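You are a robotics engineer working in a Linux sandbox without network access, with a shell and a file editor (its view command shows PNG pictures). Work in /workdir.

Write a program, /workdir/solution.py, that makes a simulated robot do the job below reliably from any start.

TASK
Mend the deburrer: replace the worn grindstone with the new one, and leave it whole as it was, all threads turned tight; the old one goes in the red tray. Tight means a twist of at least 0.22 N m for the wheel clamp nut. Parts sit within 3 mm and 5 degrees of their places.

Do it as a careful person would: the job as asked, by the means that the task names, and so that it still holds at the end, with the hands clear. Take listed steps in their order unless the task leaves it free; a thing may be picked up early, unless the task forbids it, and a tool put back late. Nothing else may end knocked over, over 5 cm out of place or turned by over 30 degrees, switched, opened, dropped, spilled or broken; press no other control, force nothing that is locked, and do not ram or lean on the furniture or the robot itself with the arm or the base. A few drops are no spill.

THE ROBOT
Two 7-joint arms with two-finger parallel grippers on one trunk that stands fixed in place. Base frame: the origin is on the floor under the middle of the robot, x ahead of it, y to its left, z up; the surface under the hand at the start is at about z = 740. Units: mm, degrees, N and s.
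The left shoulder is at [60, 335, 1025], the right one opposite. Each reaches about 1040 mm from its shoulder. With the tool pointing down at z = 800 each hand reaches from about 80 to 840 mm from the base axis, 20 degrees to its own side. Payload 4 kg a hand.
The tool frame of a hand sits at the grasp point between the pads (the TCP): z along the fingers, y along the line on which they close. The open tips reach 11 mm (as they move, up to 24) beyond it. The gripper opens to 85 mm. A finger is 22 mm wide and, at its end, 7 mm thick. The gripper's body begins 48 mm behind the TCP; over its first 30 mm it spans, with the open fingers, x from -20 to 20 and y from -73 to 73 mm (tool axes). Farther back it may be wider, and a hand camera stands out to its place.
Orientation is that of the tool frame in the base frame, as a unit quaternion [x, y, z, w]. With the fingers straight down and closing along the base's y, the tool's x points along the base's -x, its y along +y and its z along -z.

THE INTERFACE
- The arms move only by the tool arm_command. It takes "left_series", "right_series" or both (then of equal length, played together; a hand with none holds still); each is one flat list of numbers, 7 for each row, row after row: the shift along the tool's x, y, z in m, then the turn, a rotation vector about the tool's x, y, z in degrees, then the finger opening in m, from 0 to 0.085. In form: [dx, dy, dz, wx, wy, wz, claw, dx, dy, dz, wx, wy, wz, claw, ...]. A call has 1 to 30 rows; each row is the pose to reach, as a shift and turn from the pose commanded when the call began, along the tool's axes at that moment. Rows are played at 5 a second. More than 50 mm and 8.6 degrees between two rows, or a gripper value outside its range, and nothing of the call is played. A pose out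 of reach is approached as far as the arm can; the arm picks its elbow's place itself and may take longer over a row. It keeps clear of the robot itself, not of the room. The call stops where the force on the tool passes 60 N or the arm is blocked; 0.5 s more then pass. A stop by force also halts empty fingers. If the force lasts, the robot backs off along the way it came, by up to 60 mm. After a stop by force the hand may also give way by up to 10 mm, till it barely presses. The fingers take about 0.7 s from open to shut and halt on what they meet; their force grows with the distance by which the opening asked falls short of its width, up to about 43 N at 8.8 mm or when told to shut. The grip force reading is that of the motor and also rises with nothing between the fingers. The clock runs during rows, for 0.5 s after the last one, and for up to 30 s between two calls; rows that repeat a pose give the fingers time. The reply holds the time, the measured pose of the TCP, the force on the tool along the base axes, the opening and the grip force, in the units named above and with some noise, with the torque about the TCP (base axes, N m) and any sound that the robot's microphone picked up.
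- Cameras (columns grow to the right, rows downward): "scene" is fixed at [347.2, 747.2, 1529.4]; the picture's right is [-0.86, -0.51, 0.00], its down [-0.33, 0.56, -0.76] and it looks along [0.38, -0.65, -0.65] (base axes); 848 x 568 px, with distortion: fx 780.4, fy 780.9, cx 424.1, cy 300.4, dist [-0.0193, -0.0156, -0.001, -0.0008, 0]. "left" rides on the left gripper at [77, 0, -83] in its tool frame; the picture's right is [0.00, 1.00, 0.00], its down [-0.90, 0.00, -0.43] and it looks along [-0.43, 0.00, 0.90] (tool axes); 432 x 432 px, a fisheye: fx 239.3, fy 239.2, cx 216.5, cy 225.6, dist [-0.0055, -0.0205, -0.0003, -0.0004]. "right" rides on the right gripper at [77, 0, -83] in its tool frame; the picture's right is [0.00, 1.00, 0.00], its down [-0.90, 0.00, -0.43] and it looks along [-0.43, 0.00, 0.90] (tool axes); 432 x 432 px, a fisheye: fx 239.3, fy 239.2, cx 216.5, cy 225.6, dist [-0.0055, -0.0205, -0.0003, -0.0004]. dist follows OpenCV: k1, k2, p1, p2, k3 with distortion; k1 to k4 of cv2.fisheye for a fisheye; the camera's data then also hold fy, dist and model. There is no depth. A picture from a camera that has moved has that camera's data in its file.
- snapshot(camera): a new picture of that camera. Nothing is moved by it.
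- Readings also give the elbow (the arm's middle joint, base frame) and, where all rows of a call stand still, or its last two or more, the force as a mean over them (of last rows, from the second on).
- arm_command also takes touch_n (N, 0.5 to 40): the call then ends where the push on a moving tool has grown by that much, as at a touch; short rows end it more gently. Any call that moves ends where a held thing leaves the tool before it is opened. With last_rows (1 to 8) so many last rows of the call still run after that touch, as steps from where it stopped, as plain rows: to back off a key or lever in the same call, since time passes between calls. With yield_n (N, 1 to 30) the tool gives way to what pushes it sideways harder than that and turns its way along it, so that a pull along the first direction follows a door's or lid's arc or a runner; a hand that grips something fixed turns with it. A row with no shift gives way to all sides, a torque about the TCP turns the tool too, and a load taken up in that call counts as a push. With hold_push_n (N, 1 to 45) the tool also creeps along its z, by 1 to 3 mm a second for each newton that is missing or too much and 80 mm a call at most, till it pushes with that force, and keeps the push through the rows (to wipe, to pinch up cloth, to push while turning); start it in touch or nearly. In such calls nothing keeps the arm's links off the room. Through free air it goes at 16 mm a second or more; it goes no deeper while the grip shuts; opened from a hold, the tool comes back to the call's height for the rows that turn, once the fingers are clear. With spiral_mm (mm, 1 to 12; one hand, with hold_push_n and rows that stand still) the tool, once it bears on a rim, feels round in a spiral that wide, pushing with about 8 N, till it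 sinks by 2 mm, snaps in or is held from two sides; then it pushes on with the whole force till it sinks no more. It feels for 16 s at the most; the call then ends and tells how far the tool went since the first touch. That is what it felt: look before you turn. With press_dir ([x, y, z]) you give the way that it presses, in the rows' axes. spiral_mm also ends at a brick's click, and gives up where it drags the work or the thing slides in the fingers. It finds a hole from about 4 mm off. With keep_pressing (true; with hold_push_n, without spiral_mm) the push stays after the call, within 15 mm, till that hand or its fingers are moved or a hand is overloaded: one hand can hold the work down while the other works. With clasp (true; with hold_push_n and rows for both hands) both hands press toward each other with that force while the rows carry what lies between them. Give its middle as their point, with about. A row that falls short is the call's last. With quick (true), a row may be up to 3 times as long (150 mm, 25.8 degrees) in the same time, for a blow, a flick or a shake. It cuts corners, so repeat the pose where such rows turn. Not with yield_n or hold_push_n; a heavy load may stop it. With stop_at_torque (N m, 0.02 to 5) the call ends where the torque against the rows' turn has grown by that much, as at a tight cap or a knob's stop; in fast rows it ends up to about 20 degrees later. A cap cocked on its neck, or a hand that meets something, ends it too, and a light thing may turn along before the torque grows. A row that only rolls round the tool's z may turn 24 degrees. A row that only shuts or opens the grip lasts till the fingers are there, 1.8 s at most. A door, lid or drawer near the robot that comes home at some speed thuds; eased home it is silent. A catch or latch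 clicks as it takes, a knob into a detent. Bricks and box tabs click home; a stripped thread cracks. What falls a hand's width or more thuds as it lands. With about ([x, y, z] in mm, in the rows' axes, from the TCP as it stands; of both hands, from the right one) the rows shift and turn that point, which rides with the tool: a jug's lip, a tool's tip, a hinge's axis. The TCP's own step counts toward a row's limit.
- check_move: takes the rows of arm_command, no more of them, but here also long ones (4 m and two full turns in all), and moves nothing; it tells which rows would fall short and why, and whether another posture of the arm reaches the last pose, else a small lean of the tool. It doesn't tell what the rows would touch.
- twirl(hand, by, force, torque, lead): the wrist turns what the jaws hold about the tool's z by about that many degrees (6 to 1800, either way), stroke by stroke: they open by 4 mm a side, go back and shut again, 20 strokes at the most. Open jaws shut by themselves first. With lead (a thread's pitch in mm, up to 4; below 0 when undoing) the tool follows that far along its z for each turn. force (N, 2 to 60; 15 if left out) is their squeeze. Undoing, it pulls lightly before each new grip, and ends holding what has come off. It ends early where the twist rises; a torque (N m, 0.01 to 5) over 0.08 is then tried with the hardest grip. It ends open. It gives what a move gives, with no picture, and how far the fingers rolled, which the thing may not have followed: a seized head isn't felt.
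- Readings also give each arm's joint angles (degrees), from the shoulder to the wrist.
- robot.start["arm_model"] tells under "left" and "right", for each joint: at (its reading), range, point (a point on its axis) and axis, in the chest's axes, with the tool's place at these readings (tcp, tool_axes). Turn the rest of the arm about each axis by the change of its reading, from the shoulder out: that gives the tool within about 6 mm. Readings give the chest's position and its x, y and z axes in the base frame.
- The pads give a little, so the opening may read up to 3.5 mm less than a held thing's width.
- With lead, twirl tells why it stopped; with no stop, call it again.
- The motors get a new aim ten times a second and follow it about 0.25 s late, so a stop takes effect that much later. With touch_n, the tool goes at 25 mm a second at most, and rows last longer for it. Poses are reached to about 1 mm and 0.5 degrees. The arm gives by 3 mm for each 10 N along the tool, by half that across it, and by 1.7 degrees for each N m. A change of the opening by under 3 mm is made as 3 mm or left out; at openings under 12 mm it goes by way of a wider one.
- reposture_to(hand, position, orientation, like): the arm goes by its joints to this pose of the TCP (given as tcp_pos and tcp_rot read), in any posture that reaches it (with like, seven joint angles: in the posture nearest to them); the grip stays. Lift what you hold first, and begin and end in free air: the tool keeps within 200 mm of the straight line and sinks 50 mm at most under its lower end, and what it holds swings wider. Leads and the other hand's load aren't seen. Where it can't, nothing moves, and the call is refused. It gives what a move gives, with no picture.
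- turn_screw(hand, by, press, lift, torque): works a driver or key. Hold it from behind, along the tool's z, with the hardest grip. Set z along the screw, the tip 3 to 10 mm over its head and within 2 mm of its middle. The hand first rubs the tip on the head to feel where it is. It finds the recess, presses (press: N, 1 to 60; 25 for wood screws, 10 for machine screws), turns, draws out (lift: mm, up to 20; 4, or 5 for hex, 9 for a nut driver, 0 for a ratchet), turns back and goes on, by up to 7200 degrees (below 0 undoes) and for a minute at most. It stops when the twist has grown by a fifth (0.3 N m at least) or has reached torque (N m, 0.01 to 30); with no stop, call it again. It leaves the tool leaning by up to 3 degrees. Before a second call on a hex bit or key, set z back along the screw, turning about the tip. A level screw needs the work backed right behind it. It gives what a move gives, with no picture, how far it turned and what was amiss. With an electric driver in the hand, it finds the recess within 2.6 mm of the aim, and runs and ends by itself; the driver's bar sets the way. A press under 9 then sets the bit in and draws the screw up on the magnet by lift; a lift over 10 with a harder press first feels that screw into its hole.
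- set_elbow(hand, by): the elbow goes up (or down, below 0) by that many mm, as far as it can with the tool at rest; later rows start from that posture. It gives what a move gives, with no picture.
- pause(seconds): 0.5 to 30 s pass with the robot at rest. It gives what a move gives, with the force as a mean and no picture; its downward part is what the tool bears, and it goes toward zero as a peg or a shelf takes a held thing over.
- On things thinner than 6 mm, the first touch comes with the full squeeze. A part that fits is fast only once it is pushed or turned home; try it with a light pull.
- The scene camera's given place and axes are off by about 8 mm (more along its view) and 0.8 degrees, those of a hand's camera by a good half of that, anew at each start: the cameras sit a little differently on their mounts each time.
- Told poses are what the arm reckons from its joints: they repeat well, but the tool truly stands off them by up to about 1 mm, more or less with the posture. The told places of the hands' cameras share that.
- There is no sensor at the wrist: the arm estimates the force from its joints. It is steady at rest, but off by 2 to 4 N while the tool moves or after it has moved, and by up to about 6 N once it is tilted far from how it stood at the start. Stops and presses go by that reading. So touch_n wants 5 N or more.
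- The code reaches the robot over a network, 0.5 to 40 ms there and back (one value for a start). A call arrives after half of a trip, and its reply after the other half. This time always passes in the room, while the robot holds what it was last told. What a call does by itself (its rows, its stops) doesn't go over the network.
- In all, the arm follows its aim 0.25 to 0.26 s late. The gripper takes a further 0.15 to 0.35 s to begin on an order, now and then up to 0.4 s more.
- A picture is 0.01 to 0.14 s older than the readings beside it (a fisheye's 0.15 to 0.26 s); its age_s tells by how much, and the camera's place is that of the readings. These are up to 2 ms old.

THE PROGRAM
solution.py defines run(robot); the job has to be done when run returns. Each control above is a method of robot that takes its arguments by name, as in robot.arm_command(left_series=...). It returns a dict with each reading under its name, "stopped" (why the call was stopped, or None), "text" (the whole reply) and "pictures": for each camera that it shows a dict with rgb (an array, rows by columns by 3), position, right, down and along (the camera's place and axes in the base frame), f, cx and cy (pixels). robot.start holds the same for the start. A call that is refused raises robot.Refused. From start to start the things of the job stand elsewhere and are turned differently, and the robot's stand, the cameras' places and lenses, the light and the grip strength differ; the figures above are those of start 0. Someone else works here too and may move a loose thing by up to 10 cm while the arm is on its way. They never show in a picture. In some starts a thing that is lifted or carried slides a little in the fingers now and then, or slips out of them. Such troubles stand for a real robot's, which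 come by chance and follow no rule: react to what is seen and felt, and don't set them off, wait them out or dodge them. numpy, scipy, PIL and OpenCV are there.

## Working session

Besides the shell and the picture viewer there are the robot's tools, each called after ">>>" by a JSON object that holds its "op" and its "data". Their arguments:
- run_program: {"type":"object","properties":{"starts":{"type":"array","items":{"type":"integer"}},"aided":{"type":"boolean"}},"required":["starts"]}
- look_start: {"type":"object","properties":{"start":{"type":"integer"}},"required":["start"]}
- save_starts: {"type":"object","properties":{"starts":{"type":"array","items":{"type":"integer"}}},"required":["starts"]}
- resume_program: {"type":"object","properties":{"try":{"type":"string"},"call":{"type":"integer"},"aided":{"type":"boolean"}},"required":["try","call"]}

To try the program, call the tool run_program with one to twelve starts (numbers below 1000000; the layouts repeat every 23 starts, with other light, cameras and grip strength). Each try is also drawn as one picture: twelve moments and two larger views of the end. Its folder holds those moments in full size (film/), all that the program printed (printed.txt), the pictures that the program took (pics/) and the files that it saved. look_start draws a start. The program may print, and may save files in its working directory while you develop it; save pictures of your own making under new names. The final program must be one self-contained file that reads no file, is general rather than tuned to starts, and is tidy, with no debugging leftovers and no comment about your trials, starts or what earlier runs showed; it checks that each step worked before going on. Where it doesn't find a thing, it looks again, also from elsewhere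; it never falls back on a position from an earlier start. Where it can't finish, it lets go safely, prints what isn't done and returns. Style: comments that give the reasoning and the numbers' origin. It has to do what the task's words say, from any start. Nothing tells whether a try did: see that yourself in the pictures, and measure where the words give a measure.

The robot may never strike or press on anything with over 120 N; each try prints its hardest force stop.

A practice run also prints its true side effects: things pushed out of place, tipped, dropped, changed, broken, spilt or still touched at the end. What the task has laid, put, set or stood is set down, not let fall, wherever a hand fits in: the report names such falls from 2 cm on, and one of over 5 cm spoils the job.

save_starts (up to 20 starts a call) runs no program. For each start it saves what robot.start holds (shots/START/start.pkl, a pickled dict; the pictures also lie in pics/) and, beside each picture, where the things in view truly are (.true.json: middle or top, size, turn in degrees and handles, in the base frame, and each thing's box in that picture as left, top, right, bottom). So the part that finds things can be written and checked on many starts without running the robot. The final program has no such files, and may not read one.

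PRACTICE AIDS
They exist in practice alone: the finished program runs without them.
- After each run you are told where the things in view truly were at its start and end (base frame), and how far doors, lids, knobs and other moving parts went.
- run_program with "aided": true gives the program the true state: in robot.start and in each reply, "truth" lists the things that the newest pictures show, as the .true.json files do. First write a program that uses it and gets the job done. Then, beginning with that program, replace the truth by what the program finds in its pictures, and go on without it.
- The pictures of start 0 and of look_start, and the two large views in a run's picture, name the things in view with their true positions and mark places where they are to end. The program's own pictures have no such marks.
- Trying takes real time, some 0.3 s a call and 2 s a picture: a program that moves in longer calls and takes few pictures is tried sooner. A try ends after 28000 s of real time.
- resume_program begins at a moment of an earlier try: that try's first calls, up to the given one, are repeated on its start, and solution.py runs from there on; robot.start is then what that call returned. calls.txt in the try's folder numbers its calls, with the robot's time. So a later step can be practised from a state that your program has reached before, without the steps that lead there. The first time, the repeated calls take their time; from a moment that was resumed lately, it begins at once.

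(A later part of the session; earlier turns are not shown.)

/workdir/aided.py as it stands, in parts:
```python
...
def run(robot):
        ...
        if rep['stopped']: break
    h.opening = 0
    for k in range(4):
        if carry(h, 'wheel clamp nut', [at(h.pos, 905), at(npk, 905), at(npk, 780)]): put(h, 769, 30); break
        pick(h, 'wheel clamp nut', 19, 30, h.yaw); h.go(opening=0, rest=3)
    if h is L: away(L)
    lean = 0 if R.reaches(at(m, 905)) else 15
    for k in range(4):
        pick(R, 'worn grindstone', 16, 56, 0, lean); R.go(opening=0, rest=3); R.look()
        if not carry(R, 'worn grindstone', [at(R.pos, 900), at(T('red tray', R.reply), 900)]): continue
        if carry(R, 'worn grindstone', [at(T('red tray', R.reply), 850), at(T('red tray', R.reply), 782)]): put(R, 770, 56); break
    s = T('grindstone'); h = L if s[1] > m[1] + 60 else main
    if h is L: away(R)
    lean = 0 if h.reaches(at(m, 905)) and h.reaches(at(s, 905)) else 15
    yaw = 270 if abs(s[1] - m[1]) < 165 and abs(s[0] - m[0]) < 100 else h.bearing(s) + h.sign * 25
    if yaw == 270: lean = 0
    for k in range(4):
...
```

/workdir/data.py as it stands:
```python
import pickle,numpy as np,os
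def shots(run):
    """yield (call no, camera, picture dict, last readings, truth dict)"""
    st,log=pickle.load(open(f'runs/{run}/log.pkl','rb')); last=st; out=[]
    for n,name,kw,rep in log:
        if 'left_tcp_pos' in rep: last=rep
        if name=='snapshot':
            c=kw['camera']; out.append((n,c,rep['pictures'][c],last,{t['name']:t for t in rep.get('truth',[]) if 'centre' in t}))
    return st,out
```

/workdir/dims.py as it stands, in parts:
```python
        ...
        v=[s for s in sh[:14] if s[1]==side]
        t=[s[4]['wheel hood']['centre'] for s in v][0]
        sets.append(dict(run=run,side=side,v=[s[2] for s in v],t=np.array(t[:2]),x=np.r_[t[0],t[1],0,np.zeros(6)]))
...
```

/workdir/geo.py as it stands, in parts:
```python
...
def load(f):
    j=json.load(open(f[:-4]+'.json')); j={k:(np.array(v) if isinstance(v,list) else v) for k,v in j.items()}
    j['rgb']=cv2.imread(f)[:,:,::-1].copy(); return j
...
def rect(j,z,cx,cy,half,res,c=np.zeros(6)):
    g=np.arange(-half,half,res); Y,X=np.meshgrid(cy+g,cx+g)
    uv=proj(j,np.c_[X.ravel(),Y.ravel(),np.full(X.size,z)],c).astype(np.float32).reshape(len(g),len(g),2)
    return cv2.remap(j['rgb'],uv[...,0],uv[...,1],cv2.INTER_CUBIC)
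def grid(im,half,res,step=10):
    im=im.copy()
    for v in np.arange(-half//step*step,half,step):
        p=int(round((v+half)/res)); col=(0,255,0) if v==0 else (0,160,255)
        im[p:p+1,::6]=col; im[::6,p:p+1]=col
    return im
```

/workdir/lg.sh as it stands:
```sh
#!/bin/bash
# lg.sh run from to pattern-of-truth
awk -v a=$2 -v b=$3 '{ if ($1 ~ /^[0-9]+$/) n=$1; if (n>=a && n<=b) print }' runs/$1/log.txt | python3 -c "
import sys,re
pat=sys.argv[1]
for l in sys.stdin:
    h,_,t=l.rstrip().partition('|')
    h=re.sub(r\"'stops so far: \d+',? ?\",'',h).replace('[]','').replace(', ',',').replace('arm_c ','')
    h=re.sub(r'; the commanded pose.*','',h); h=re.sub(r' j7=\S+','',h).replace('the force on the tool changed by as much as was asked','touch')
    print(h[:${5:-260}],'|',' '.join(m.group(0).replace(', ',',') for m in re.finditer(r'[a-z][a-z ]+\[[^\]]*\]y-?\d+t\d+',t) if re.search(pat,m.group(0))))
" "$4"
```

```bash
cd /workdir; cat > /tmp/off.py <<'E'
import sys; sys.path.insert(0,'/workdir')
from geo import *
from data import shots
import pickle
cal=pickle.load(open('cal0.pkl','rb'))
for run in ['007_start32','007_start36']:
    st,sh=shots(run)
    for n,c,p,last,T in sh[:14]:
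        tcp=np.array(last[c+'_tcp_pos']); R=Rot.from_quat(last[c+'_tcp_rot'])
        print(n,c,np.round(R.inv().apply(np.array(p['position'])-tcp),2),np.round(R.inv().apply(np.array(p['along'])),4),np.round(R.inv().apply(np.array(p['right'])),4),last['chest position'])
    print(st['chest position'],st['chest axes'])
E
python3 /tmp/off.py; ./lg.sh 007_start32 165 215 'grindstone' 200
```

```text
5 left [ 78.06  -0.82 -83.5 ] [-4.307e-01 -7.000e-04  9.025e-01] [7.e-04 1.e+00 1.e-03] [-0.1, -0.2, 1024.8]
8 left [ 77.79  -0.99 -83.36] [-0.4297  0.      0.903 ] [-6.e-04  1.e+00 -4.e-04] [-0.1, -0.2, 1024.8]
11 left [ 78.11   0.98 -83.07] [-4.311e-01 -5.000e-04  9.023e-01] [-1.e-03  1.e+00  1.e-04] [-0.1, -0.2, 1024.8]
14 left [ 76.     0.97 -83.28] [-0.4295  0.0016  0.9031] [ 7.0000e-04  1.0001e+00 -1.5000e-03] [-0.1, -0.2, 1024.8]
17 left [ 78.51  -0.14 -83.5 ] [-4.306e-01 -4.000e-04  9.025e-01] [0.e+00 1.e+00 4.e-04] [-0.1, -0.2, 1024.8]
20 left [ 77.94  -1.05 -84.06] [-4.308e-01 -3.000e-04  9.023e-01] [-3.e-04  1.e+00  3.e-04] [-0.1, -0.2, 1024.8]
23 left [ 78.15  -0.81 -83.89] [-4.316e-01 -5.000e-04  9.021e-01] [3.e-04 1.e+00 7.e-04] [-0.1, -0.2, 1024.8]
28 right [ 76.42   1.4  -82.95] [-0.4298 -0.0013  0.903 ] [0.     1.     0.0014] [-0.1, -0.2, 1024.8]
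31 right [ 75.93   1.29 -83.05] [-0.4296 -0.0011  0.903 ] [0.     1.     0.0014] [-0.1, -0.2, 1024.8]
34 right [ 78.01   0.9  -82.89] [-0.4316 -0.0012  0.9021] [-1.2e-03  1.0e+00  8.0e-04] [-0.1, -0.2, 1024.8]
37 right [ 77.58  -1.25 -82.78] [-4.309e-01  4.000e-04  9.024e-01] [-1.e-04  1.e+00 -5.e-04] [-0.1, -0.2, 1024.8]
40 right [ 77.05   1.69 -83.15] [-4.314e-01 -6.000e-04  9.021e-01] [-6.e-04  1.e+00  4.e-04] [-0.1, -0.2, 1024.8]
43 right [ 76.35   1.35 -83.09] [-4.301e-01  2.000e-04  9.028e-01] [ 3.e-04  1.e+00 -1.e-04] [-0.1, -0.2, 1024.8]
46 right [ 76.26   1.25 -83.25] [-0.4313 -0.0014  0.9021] [-5.0e-04  1.0e+00  1.3e-03] [-0.1, -0.2, 1024.8]
[-0.1, -0.2, 1024.8] [[1.0, -0.0002, 0.0], [0.0002, 1.0, 0.0], [0.0, 0.0, 1.0]]
5 left [ 78.26   0.14 -83.69] [-0.4295  0.0014  0.903 ] [-7.0e-04  1.0e+00 -1.8e-03] [-0.0, 0.0, 1024.8]
8 left [ 7.812e+01 -4.000e-02 -8.349e+01] [-0.4295  0.0011  0.9031] [-0.0011  1.     -0.0018] [-0.0, 0.0, 1024.8]
11 left [ 77.12   1.53 -83.67] [-4.312e-01 -5.000e-04  9.022e-01] [-3.0000e-04  1.0001e+00  5.0000e-04] [-0.0, 0.0, 1024.8]
14 left [ 75.74   0.1  -83.52] [-4.311e-01 -3.000e-04  9.023e-01] [9.e-04 1.e+00 8.e-04] [-0.0, 0.0, 1024.8]
17 left [ 78.02   0.6  -83.42] [-4.309e-01  3.000e-04  9.024e-01] [1.2e-03 1.0e+00 1.0e-04] [-0.0, 0.0, 1024.8]
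20 left [ 7.808e+01  6.000e-02 -8.412e+01] [-0.4303  0.0014  0.9027] [-1.0000e-03  1.0001e+00 -2.1000e-03] [-0.0, 0.0, 1024.8]
23 left [ 78.41  -0.12 -83.56] [-4.302e-01 -4.000e-04  9.028e-01] [-4.e-04  1.e+00  2.e-04] [-0.0, 0.0, 1024.8]
28 right [ 75.58   0.24 -82.95] [-4.304e-01  6.000e-04  9.027e-01] [ 5.0000e-04  1.0001e+00 -5.0000e-04] [-0.0, 0.0, 1024.8]
31 right [ 75.99   0.63 -83.05] [-4.307e-01  8.000e-04  9.024e-01] [ 4.0000e-04  1.0001e+00 -6.0000e-04] [-0.0, 0.0, 1024.8]
34 right [ 77.58   1.32 -83.07] [-4.303e-01 -4.000e-04  9.027e-01] [-0.001   0.9999 -0.    ] [-0.0, 0.0, 1024.8]
37 right [ 77.99  -0.33 -83.19] [-0.4295 -0.0014  0.903 ] [-6.0e-04  1.0e+00  1.2e-03] [-0.0, 0.0, 1024.8]
40 right [ 76.07   1.02 -83.25] [-4.291e-01  5.000e-04  9.032e-01] [ 4.e-04  1.e+00 -4.e-04] [-0.0, 0.0, 1024.8]
43 right [ 75.81   0.79 -82.89] [-4.306e-01 -1.000e-04  9.025e-01] [-1.e-03  1.e+00 -3.e-04] [-0.0, 0.0, 1024.8]
46 right [ 75.38   0.89 -83.2 ] [-0.429   0.001   0.9033] [-9.0e-04  1.0e+00 -1.5e-03] [-0.0, 0.0, 1024.8]
[-0.0, 0.0, 1024.8] [[1.0, -0.0002, 0.0], [0.0002, 1.0, 0.0], [0.0, 0.0, 1.0]]
166 snap left  | grindstone[751,138,884]y33t0
>> carry grindstone [  0.6   1.3 -16.3] 0 33.0 55.5 True None | 
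167 394.1 l [653.3,-40.1,900.0] [9.3,-14.8,-0.0] F[-0.8,1.8,-5.1] w55.5 g38.2    | grindstone[654,-39,883]y33t0
169 snap left  | grindstone[654,-39,883]y33t0
>> carry grindstone [  0.5   1.  -17. ] 0 33.0 55.5 True None | 
170 396.0 l [653.5,-41.3,892.0] [9.4,-14.9,-0.1] F[0.0,1.7,-3.7] w55.5 g38.5    | grindstone[654,-40,875]y33t0
171 396.9 l [654.2,-40.5,891.3] [9.4,-14.8,-0.1] F[0.1,1.4,-3.4] w55.5 g38.5    | grindstone[655,-39,875]y33t0
172 397.8 l [654.3,-41.4,892.0] [9.2,-14.6,0.4] F[-0.4,2.1,-5.3] w55.5 g38.5    | grindstone[655,-40,875]y33t1
173 398.7 l [655.3,-41.0,892.4] [9.3,-14.8,-0.0] F[0.3,0.5,-3.4] w55.5 g38.9    | grindstone[656,-40,875]y33t0
175 snap left  | grindstone[655,-40,875]y33t0
176 402.6 l [654.9,-41.0,850.5] [9.3,-14.8,-0.0] F[-2.4,1.8,2.4] w55.5 g38.6 {'touch_n': 8}   | grindstone[655,-40,834]y33t0
177 404.8 l [655.2,-41.1,846.8] [9.3,-14.8,-0.0] F[0.5,0.4,-2.8] w74.0 g0.0    | grindstone[655,-40,834]y33t0
179 snap left  | grindstone[655,-40,834]y33t0
180 406.7 l [654.2,-40.8,896.5] [9.3,-14.8,-0.2] F[-0.2,1.6,-1.7] w74.0 g0.0    | grindstone[655,-40,834]y33t0
182 snap left  | grindstone[655,-40,834]y33t0
183 408.4 l [654.9,-41.1,899.7] [9.3,-14.8,-0.2] F[-0.5,1.5,-2.7] w74.0 g0.0    | grindstone[655,-40,834]y33t0
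184 412.1 l [379.7,400.7,999.6] [30.0,0.2,-0.2] F[0.1,1.4,-3.6] w84.7 g0.0    | grindstone[655,-40,834]y33t0
185 412.8 r [379.2,-399.8,998.7] [-30.2,-0.2,0.3] F[3.6,1.7,-0.3] w85.1 g0.0    | grindstone[655,-40,834]y33t0
186 415.9 r [455.7,21.8,980.0] [-8.9,0.2,0.1] F[1.7,1.8,-0.5] w85.1 g0.0    | grindstone[655,-40,834]y33t0
188 snap right  | grindstone[655,-40,834]y33t0
189 418.4 r [456.0,21.7,809.1] [-8.9,0.1,0.2] F[1.8,2.8,-0.7] w85.1 g0.1    | grindstone[655,-40,834]y33t0
191 snap right  | grindstone[655,-40,834]y33t0
192 420.8 r [456.0,21.5,768.8] [-8.9,0.1,0.2] F[3.4,3.0,2.3] w50.0 g0.1    | grindstone[655,-40,834]y33t0
193 421.7 r [456.3,21.6,769.4] [-8.9,0.1,0.3] F[3.6,2.7,2.4] w50.0 g0.1    | grindstone[655,-40,834]y33t0
194 422.6 r [456.2,21.6,769.4] [-8.4,-0.3,0.0] F[4.7,3.5,0.9] w50.0 g0.0    | grindstone[655,-40,834]y33t0
195 423.5 r [455.6,20.7,768.1] [-8.9,0.1,0.3] F[4.8,2.9,1.1] w50.0 g0.0    | grindstone[655,-40,834]y33t0
196 424.4 r [456.3,21.7,769.2] [-8.4,-0.0,-0.5] F[4.1,0.7,0.6] w50.0 g0.0    | grindstone[655,-40,834]y33t0
198 snap right  | grindstone[655,-40,834]y33t0
199 427.1 r [456.4,21.5,769.5] [-8.4,-0.1,-0.4] F[3.6,0.8,0.9] w29.6 g38.0    | grindstone[655,-40,834]y33t0
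201 snap right  | grindstone[655,-40,834]y33t0
202 429.0 r [456.0,21.4,800.1] [-8.4,-0.1,-0.4] F[1.5,2.5,-1.2] w29.6 g38.8    | grindstone[655,-40,834]y33t0
204 snap right  | grindstone[655,-40,834]y33t0
>> carry wheel clamp nut [ -1.   -0.4 -19.3] 0 92.0 29.6 True None | 
205 431.5 r [456.4,21.8,906.1] [-8.4,-0.1,-0.4] F[2.1,2.4,-2.4] w29.6 g38.9    | grindstone[655,-40,834]y33t0
207 snap right  | grindstone[655,-40,834]y33t0
>> carry wheel clamp nut [ -1.1   0.2 -19.5] 0 92.0 29.6 True None | 
208 435.0 r [654.7,-39.1,905.6] [-8.4,-0.1,-0.4] F[2.1,3.3,-1.6] w29.6 g38.7    | grindstone[655,-40,834]y33t0
210 snap right  | grindstone[655,-40,834]y33t0
>> carry wheel clamp nut [ -0.8   0.2 -19.2] 0 92.0 29.6 True None | 
211 436.9 r [655.7,-39.2,895.7] [-8.4,-0.0,-0.5] F[2.4,2.3,-1.4] w29.6 g39.2    | grindstone[655,-40,834]y33t0
212 437.8 r [654.9,-39.7,895.2] [-8.9,0.1,0.3] F[1.9,2.3,-0.4] w29.6 g39.0    | grindstone[655,-40,834]y33t0
213 438.7 r [654.9,-39.7,895.0] [-8.4,-0.5,0.0] F[2.4,1.9,-1.4] w29.6 g39.2    | grindstone[655,-40,834]y33t0
214 439.6 r [655.0,-39.6,894.6] [-8.4,0.4,-0.1] F[1.8,1.9,-0.2] w29.6 g39.7    | grindstone[655,-40,834]y33t0
```

```bash
cd /workdir
cat > data.py <<'E'
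import pickle,numpy as np,os
def fix(p,tcp):
    p=dict(p); r,d,a=(np.array(p[k]) for k in('right','down','along'))
    s,c=np.sin(np.radians(25.5)),np.cos(np.radians(25.5))
    x=-c*d-s*a; z=-s*d+c*a
    p['position']=np.array(tcp)+77*x-83*z; return p
def shots(run,raw=False):
    """yield (call no, camera, picture dict, last readings, truth dict)"""
    st,log=pickle.load(open(f'runs/{run}/log.pkl','rb')); last=st; out=[]
    for n,name,kw,rep in log:
        if 'left_tcp_pos' in rep: last=rep
        if name=='snapshot':
            c=kw['camera']; p=rep['pictures'][c]
            if c!='scene' and not raw: p=fix(p,last[c+'_tcp_pos'])
            out.append((n,c,p,last,{t['name']:t for t in rep.get('truth',[]) if 'centre' in t}))
    return st,out
E
python3 dims.py | tail -27; python3 /tmp/cal2.py | tail -8
```

```text
{'Rh': 38.82, 'zh': 874.75, 'ye': 53.53, 'Re': 10.12, 'ze': 824.35, 'Rk': 11.87, 'zk': 895.67, 'px0': -74.89, 'px1': 79.84, 'py': 84.77, 'Rp': 2.67, 'zp': 836.78}
{'Rh': 38.82, 'zh': 874.75, 'ye': 53.53, 'Re': 10.12, 'ze': 824.4, 'Rk': 11.87, 'zk': 895.67, 'px0': -74.88, 'px1': 79.86, 'py': 84.77, 'Rp': 2.67, 'zp': 836.79}
006_start1 left [-0.25 -0.07] 0.03 [-4.68 -1.12 -6.11 -0.06 -0.18  0.12] mad 0.28 1337
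006_start1 right [-0.02  0.27] 0.14 [ 0.74  0.89  1.81 -0.08  0.23 -0.55] mad 0.22 1335
006_start2 left [-0.32 -0.1 ] 0.16 [-0.65 -1.5  -3.09 -0.04 -0.43 -0.05] mad 0.19 1261
006_start2 right [-1.02  0.4 ] 0.07 [-0.29  0.83  2.52  0.38 -0.13 -0.3 ] mad 0.21 1335
006_start3 left [-0.45 -0.18] 0.14 [ 0.67  2.96  0.46 -0.28 -0.53  0.31] mad 0.27 1342
006_start3 right [0.02 0.1 ] 0.16 [-1.9  -2.74  4.08  0.37  0.35 -0.39] mad 0.27 1309
006_start6 left [-0.12 -0.11] 0.09 [ 2.2  -2.09  4.53  0.45 -0.14 -0.09] mad 0.21 1330
006_start6 right [0.21 0.09] 0.06 [ 1.39  3.92  3.37 -0.14 -0.27  0.42] mad 0.21 1332
006_start9 left [0.95 0.14] -0.87 [ 2.39  1.85  5.72 -0.16  0.04 -1.2 ] mad 0.3 1338
006_start9 right [-0.21 -0.37] -0.09 [ 7.44 -0.79 -0.85  0.5  -0.1  -0.46] mad 0.2 1357
006_start13 left [0.26 0.03] 0.06 [-2.79  0.23 -4.3  -0.19  0.09 -0.26] mad 0.28 1312
006_start13 right [0.02 0.11] 0.14 [-3.3  -1.2   3.19  0.61  0.09  0.12] mad 0.2 1330
007_start24 left [-0.17 -0.56] 0.08 [ 0.43  0.21  3.04 -0.56 -0.28  0.09] mad 0.22 1326
007_start24 right [ 0.06 -0.32] -0.28 [ 0.85  5.51  4.86 -0.07 -0.67 -0.16] mad 0.24 1364
007_start25 left [-0.67  0.24] -0.2 [ 3.96 -2.41  1.42  0.5   0.04 -0.3 ] mad 0.22 1251
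007_start25 right [-0.13  0.12] -0.11 [ 6.05 -0.28 -0.54  0.56 -0.63 -0.3 ] mad 0.25 1332
007_start26 left [-0.24  0.06] 0.03 [ 1.89  5.13  8.12  0.47 -0.42 -0.36] mad 0.22 1344
007_start26 right [-0.34  0.25] 0.06 [-2.05  0.24  7.79 -0.31 -0.13 -0.07] mad 0.23 1329
007_start29 left [ 0.31 -0.21] 0.24 [-0.24 -2.43 11.22  0.19  0.39  0.02] mad 0.27 1307
007_start29 right [0.5  0.29] 0.13 [-0.11  2.61 -6.56  0.13 -0.2   0.07] mad 0.21 1337
007_start32 left [-0.95 -1.06] -0.27 [-6.04 -4.41 -2.56 -0.06 -0.33  0.4 ] mad 0.2 1321
007_start32 right [ 0.41 -0.43] -0.06 [-0.32  2.12  3.28  0.19 -0.31 -0.15] mad 0.22 1331
007_start36 left [-0.82  0.52] 0.26 [ 0.35  1.41 -9.21  0.26 -0.02  0.16] mad 0.25 1330
007_start36 right [-0.13  0.09] 0.07 [ 0.64 -1.15 -0.72  0.44 -0.52  0.28] mad 0.22 1344
[(0, np.float64(-0.02), np.float64(0.25)), (1, np.float64(-0.0), np.float64(0.32)), (2, np.float64(-0.02), np.float64(0.28)), (3, np.float64(-0.0), np.float64(0.24)), (4, np.float64(0.16), np.float64(0.3)), (5, np.float64(-0.14), np.float64(0.22)), (6, np.float64(-0.02), np.float64(0.17)), (7, np.float64(-0.05), np.float64(0.22)), (8, np.float64(0.01), np.float64(0.17)), (9, np.float64(0.0), np.float64(0.18)), (10, np.float64(0.01), np.float64(0.26))]
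007_start32 left  | tilt [-1.  -0.9] [-0.06 -0.04] 0.195 | intr [-1.  -1.1] [ 0.63 -0.43  2.3  -0.89  0.26] 0.194
007_start32 right | tilt [ 0.2 -0.5] [ 0.02 -0.14] 0.198 | intr [ 0.4 -0.4] [ 0.41  0.49  3.16 -0.95  0.28] 0.208
007_start36 left  | tilt [-0.7  0.1] [0.25 0.08] 0.238 | intr [-0.8  0.6] [ 0.39  2.12  5.42 -0.28  0.34] 0.244
007_start36 right | tilt [-0.2 -0.1] [ 0.12 -0.05] 0.212 | intr [-0.1  0.1] [ 0.49  2.42  4.67 -1.26  0.33] 0.216
none [0.499 0.368 0.244 0.234]
tilt [0.472 0.347 0.22  0.226]
intr [0.501 0.369 0.234 0.222]
all [0.484 0.359 0.205 0.215]
```

```bash
cd /workdir; cat > /tmp/z.py <<'E'
import sys; sys.path.insert(0,'/workdir')
from geo import *
from data import shots
import pickle
cal=pickle.load(open('cal0.pkl','rb'))
run='007_start26'; st,sh=shots(run); S={s[0]:s for s in sh}
out=[]
for n,name,dz in [(174,'grindstone',10),(183,'grindstone',10),(164,'worn grindstone',10),(211,'wheel clamp nut',10),(218,'wheel clamp nut',10),(100,'wheel clamp nut',10),(261,'wheel hood',-29),(268,'wheel hood',-29),(137,'worn grindstone',26),(147,None,824),(137,None,830),(43,None,830)]:
    _,c,p,last,T=S[n]; x=cal[run,c]
    if name: P=np.array(T[name]['centre'])+[0,0,dz]
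    else: P=np.r_[x[:2],dz]
    half=40 if name and 'hood' not in name else 80 if name else 100
    im=rect(p,P[2],P[0],P[1],half,half/200,x[3:]); im=(255*(im/255)**.7).astype(np.uint8)
    im=grid(im[:400,:400],half,half/200,10); cv2.putText(im,f'{n} z{P[2]}',(4,14),0,.5,(0,255,0),1); out.append(im[:,:,::-1])
cv2.imwrite('/tmp/a.png',np.vstack([np.hstack(out[i:i+4]) for i in (0,4,8)]))
E
python3 /tmp/z.py
```

```text
Traceback (most recent call last):
  File "/tmp/z.py", line 9, in <module>
    _,c,p,last,T=S[n]; x=cal[run,c]
                 ~^^^
KeyError: 174
```

View /tmp/a.png

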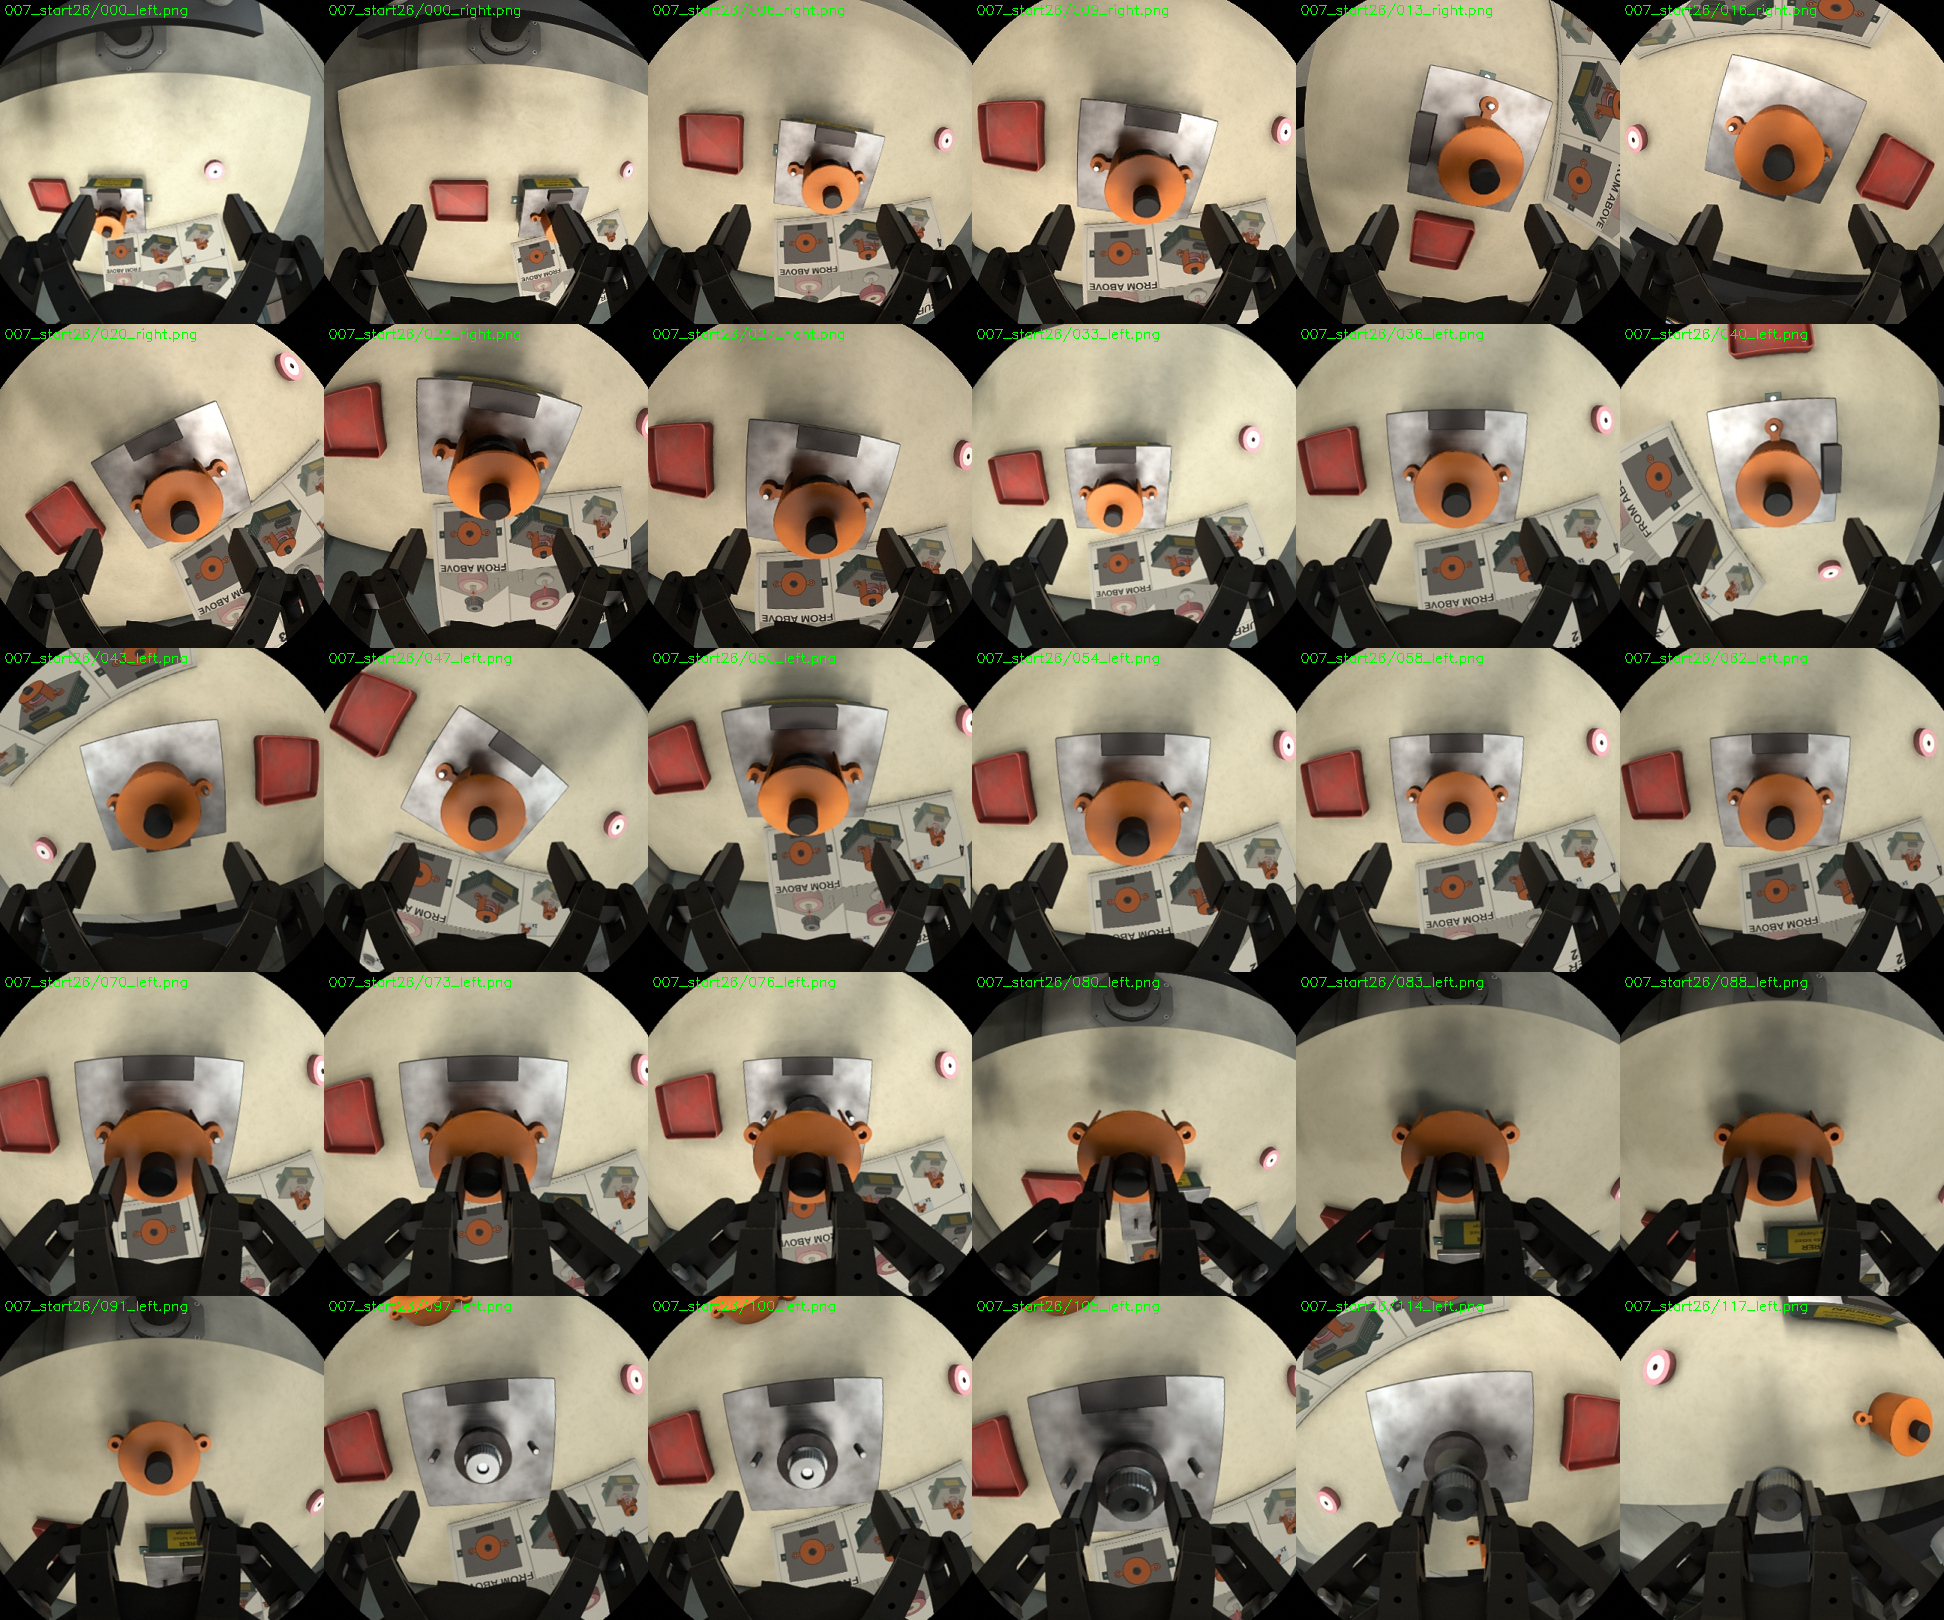

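```bash
cd /workdir; sed -i "s/S={s\[0\]:s for s in sh}/import glob; fs=sorted(int(f.split('\/')[-1][:3]) for f in glob.glob(f'runs\/{run}\/pics\/*.png') if '000_' not in f); S=dict(zip(fs,sh))/" /tmp/z.py; python3 /tmp/z.py && cp /tmp/a.png /tmp/d.png
```

```text
(no output)
```

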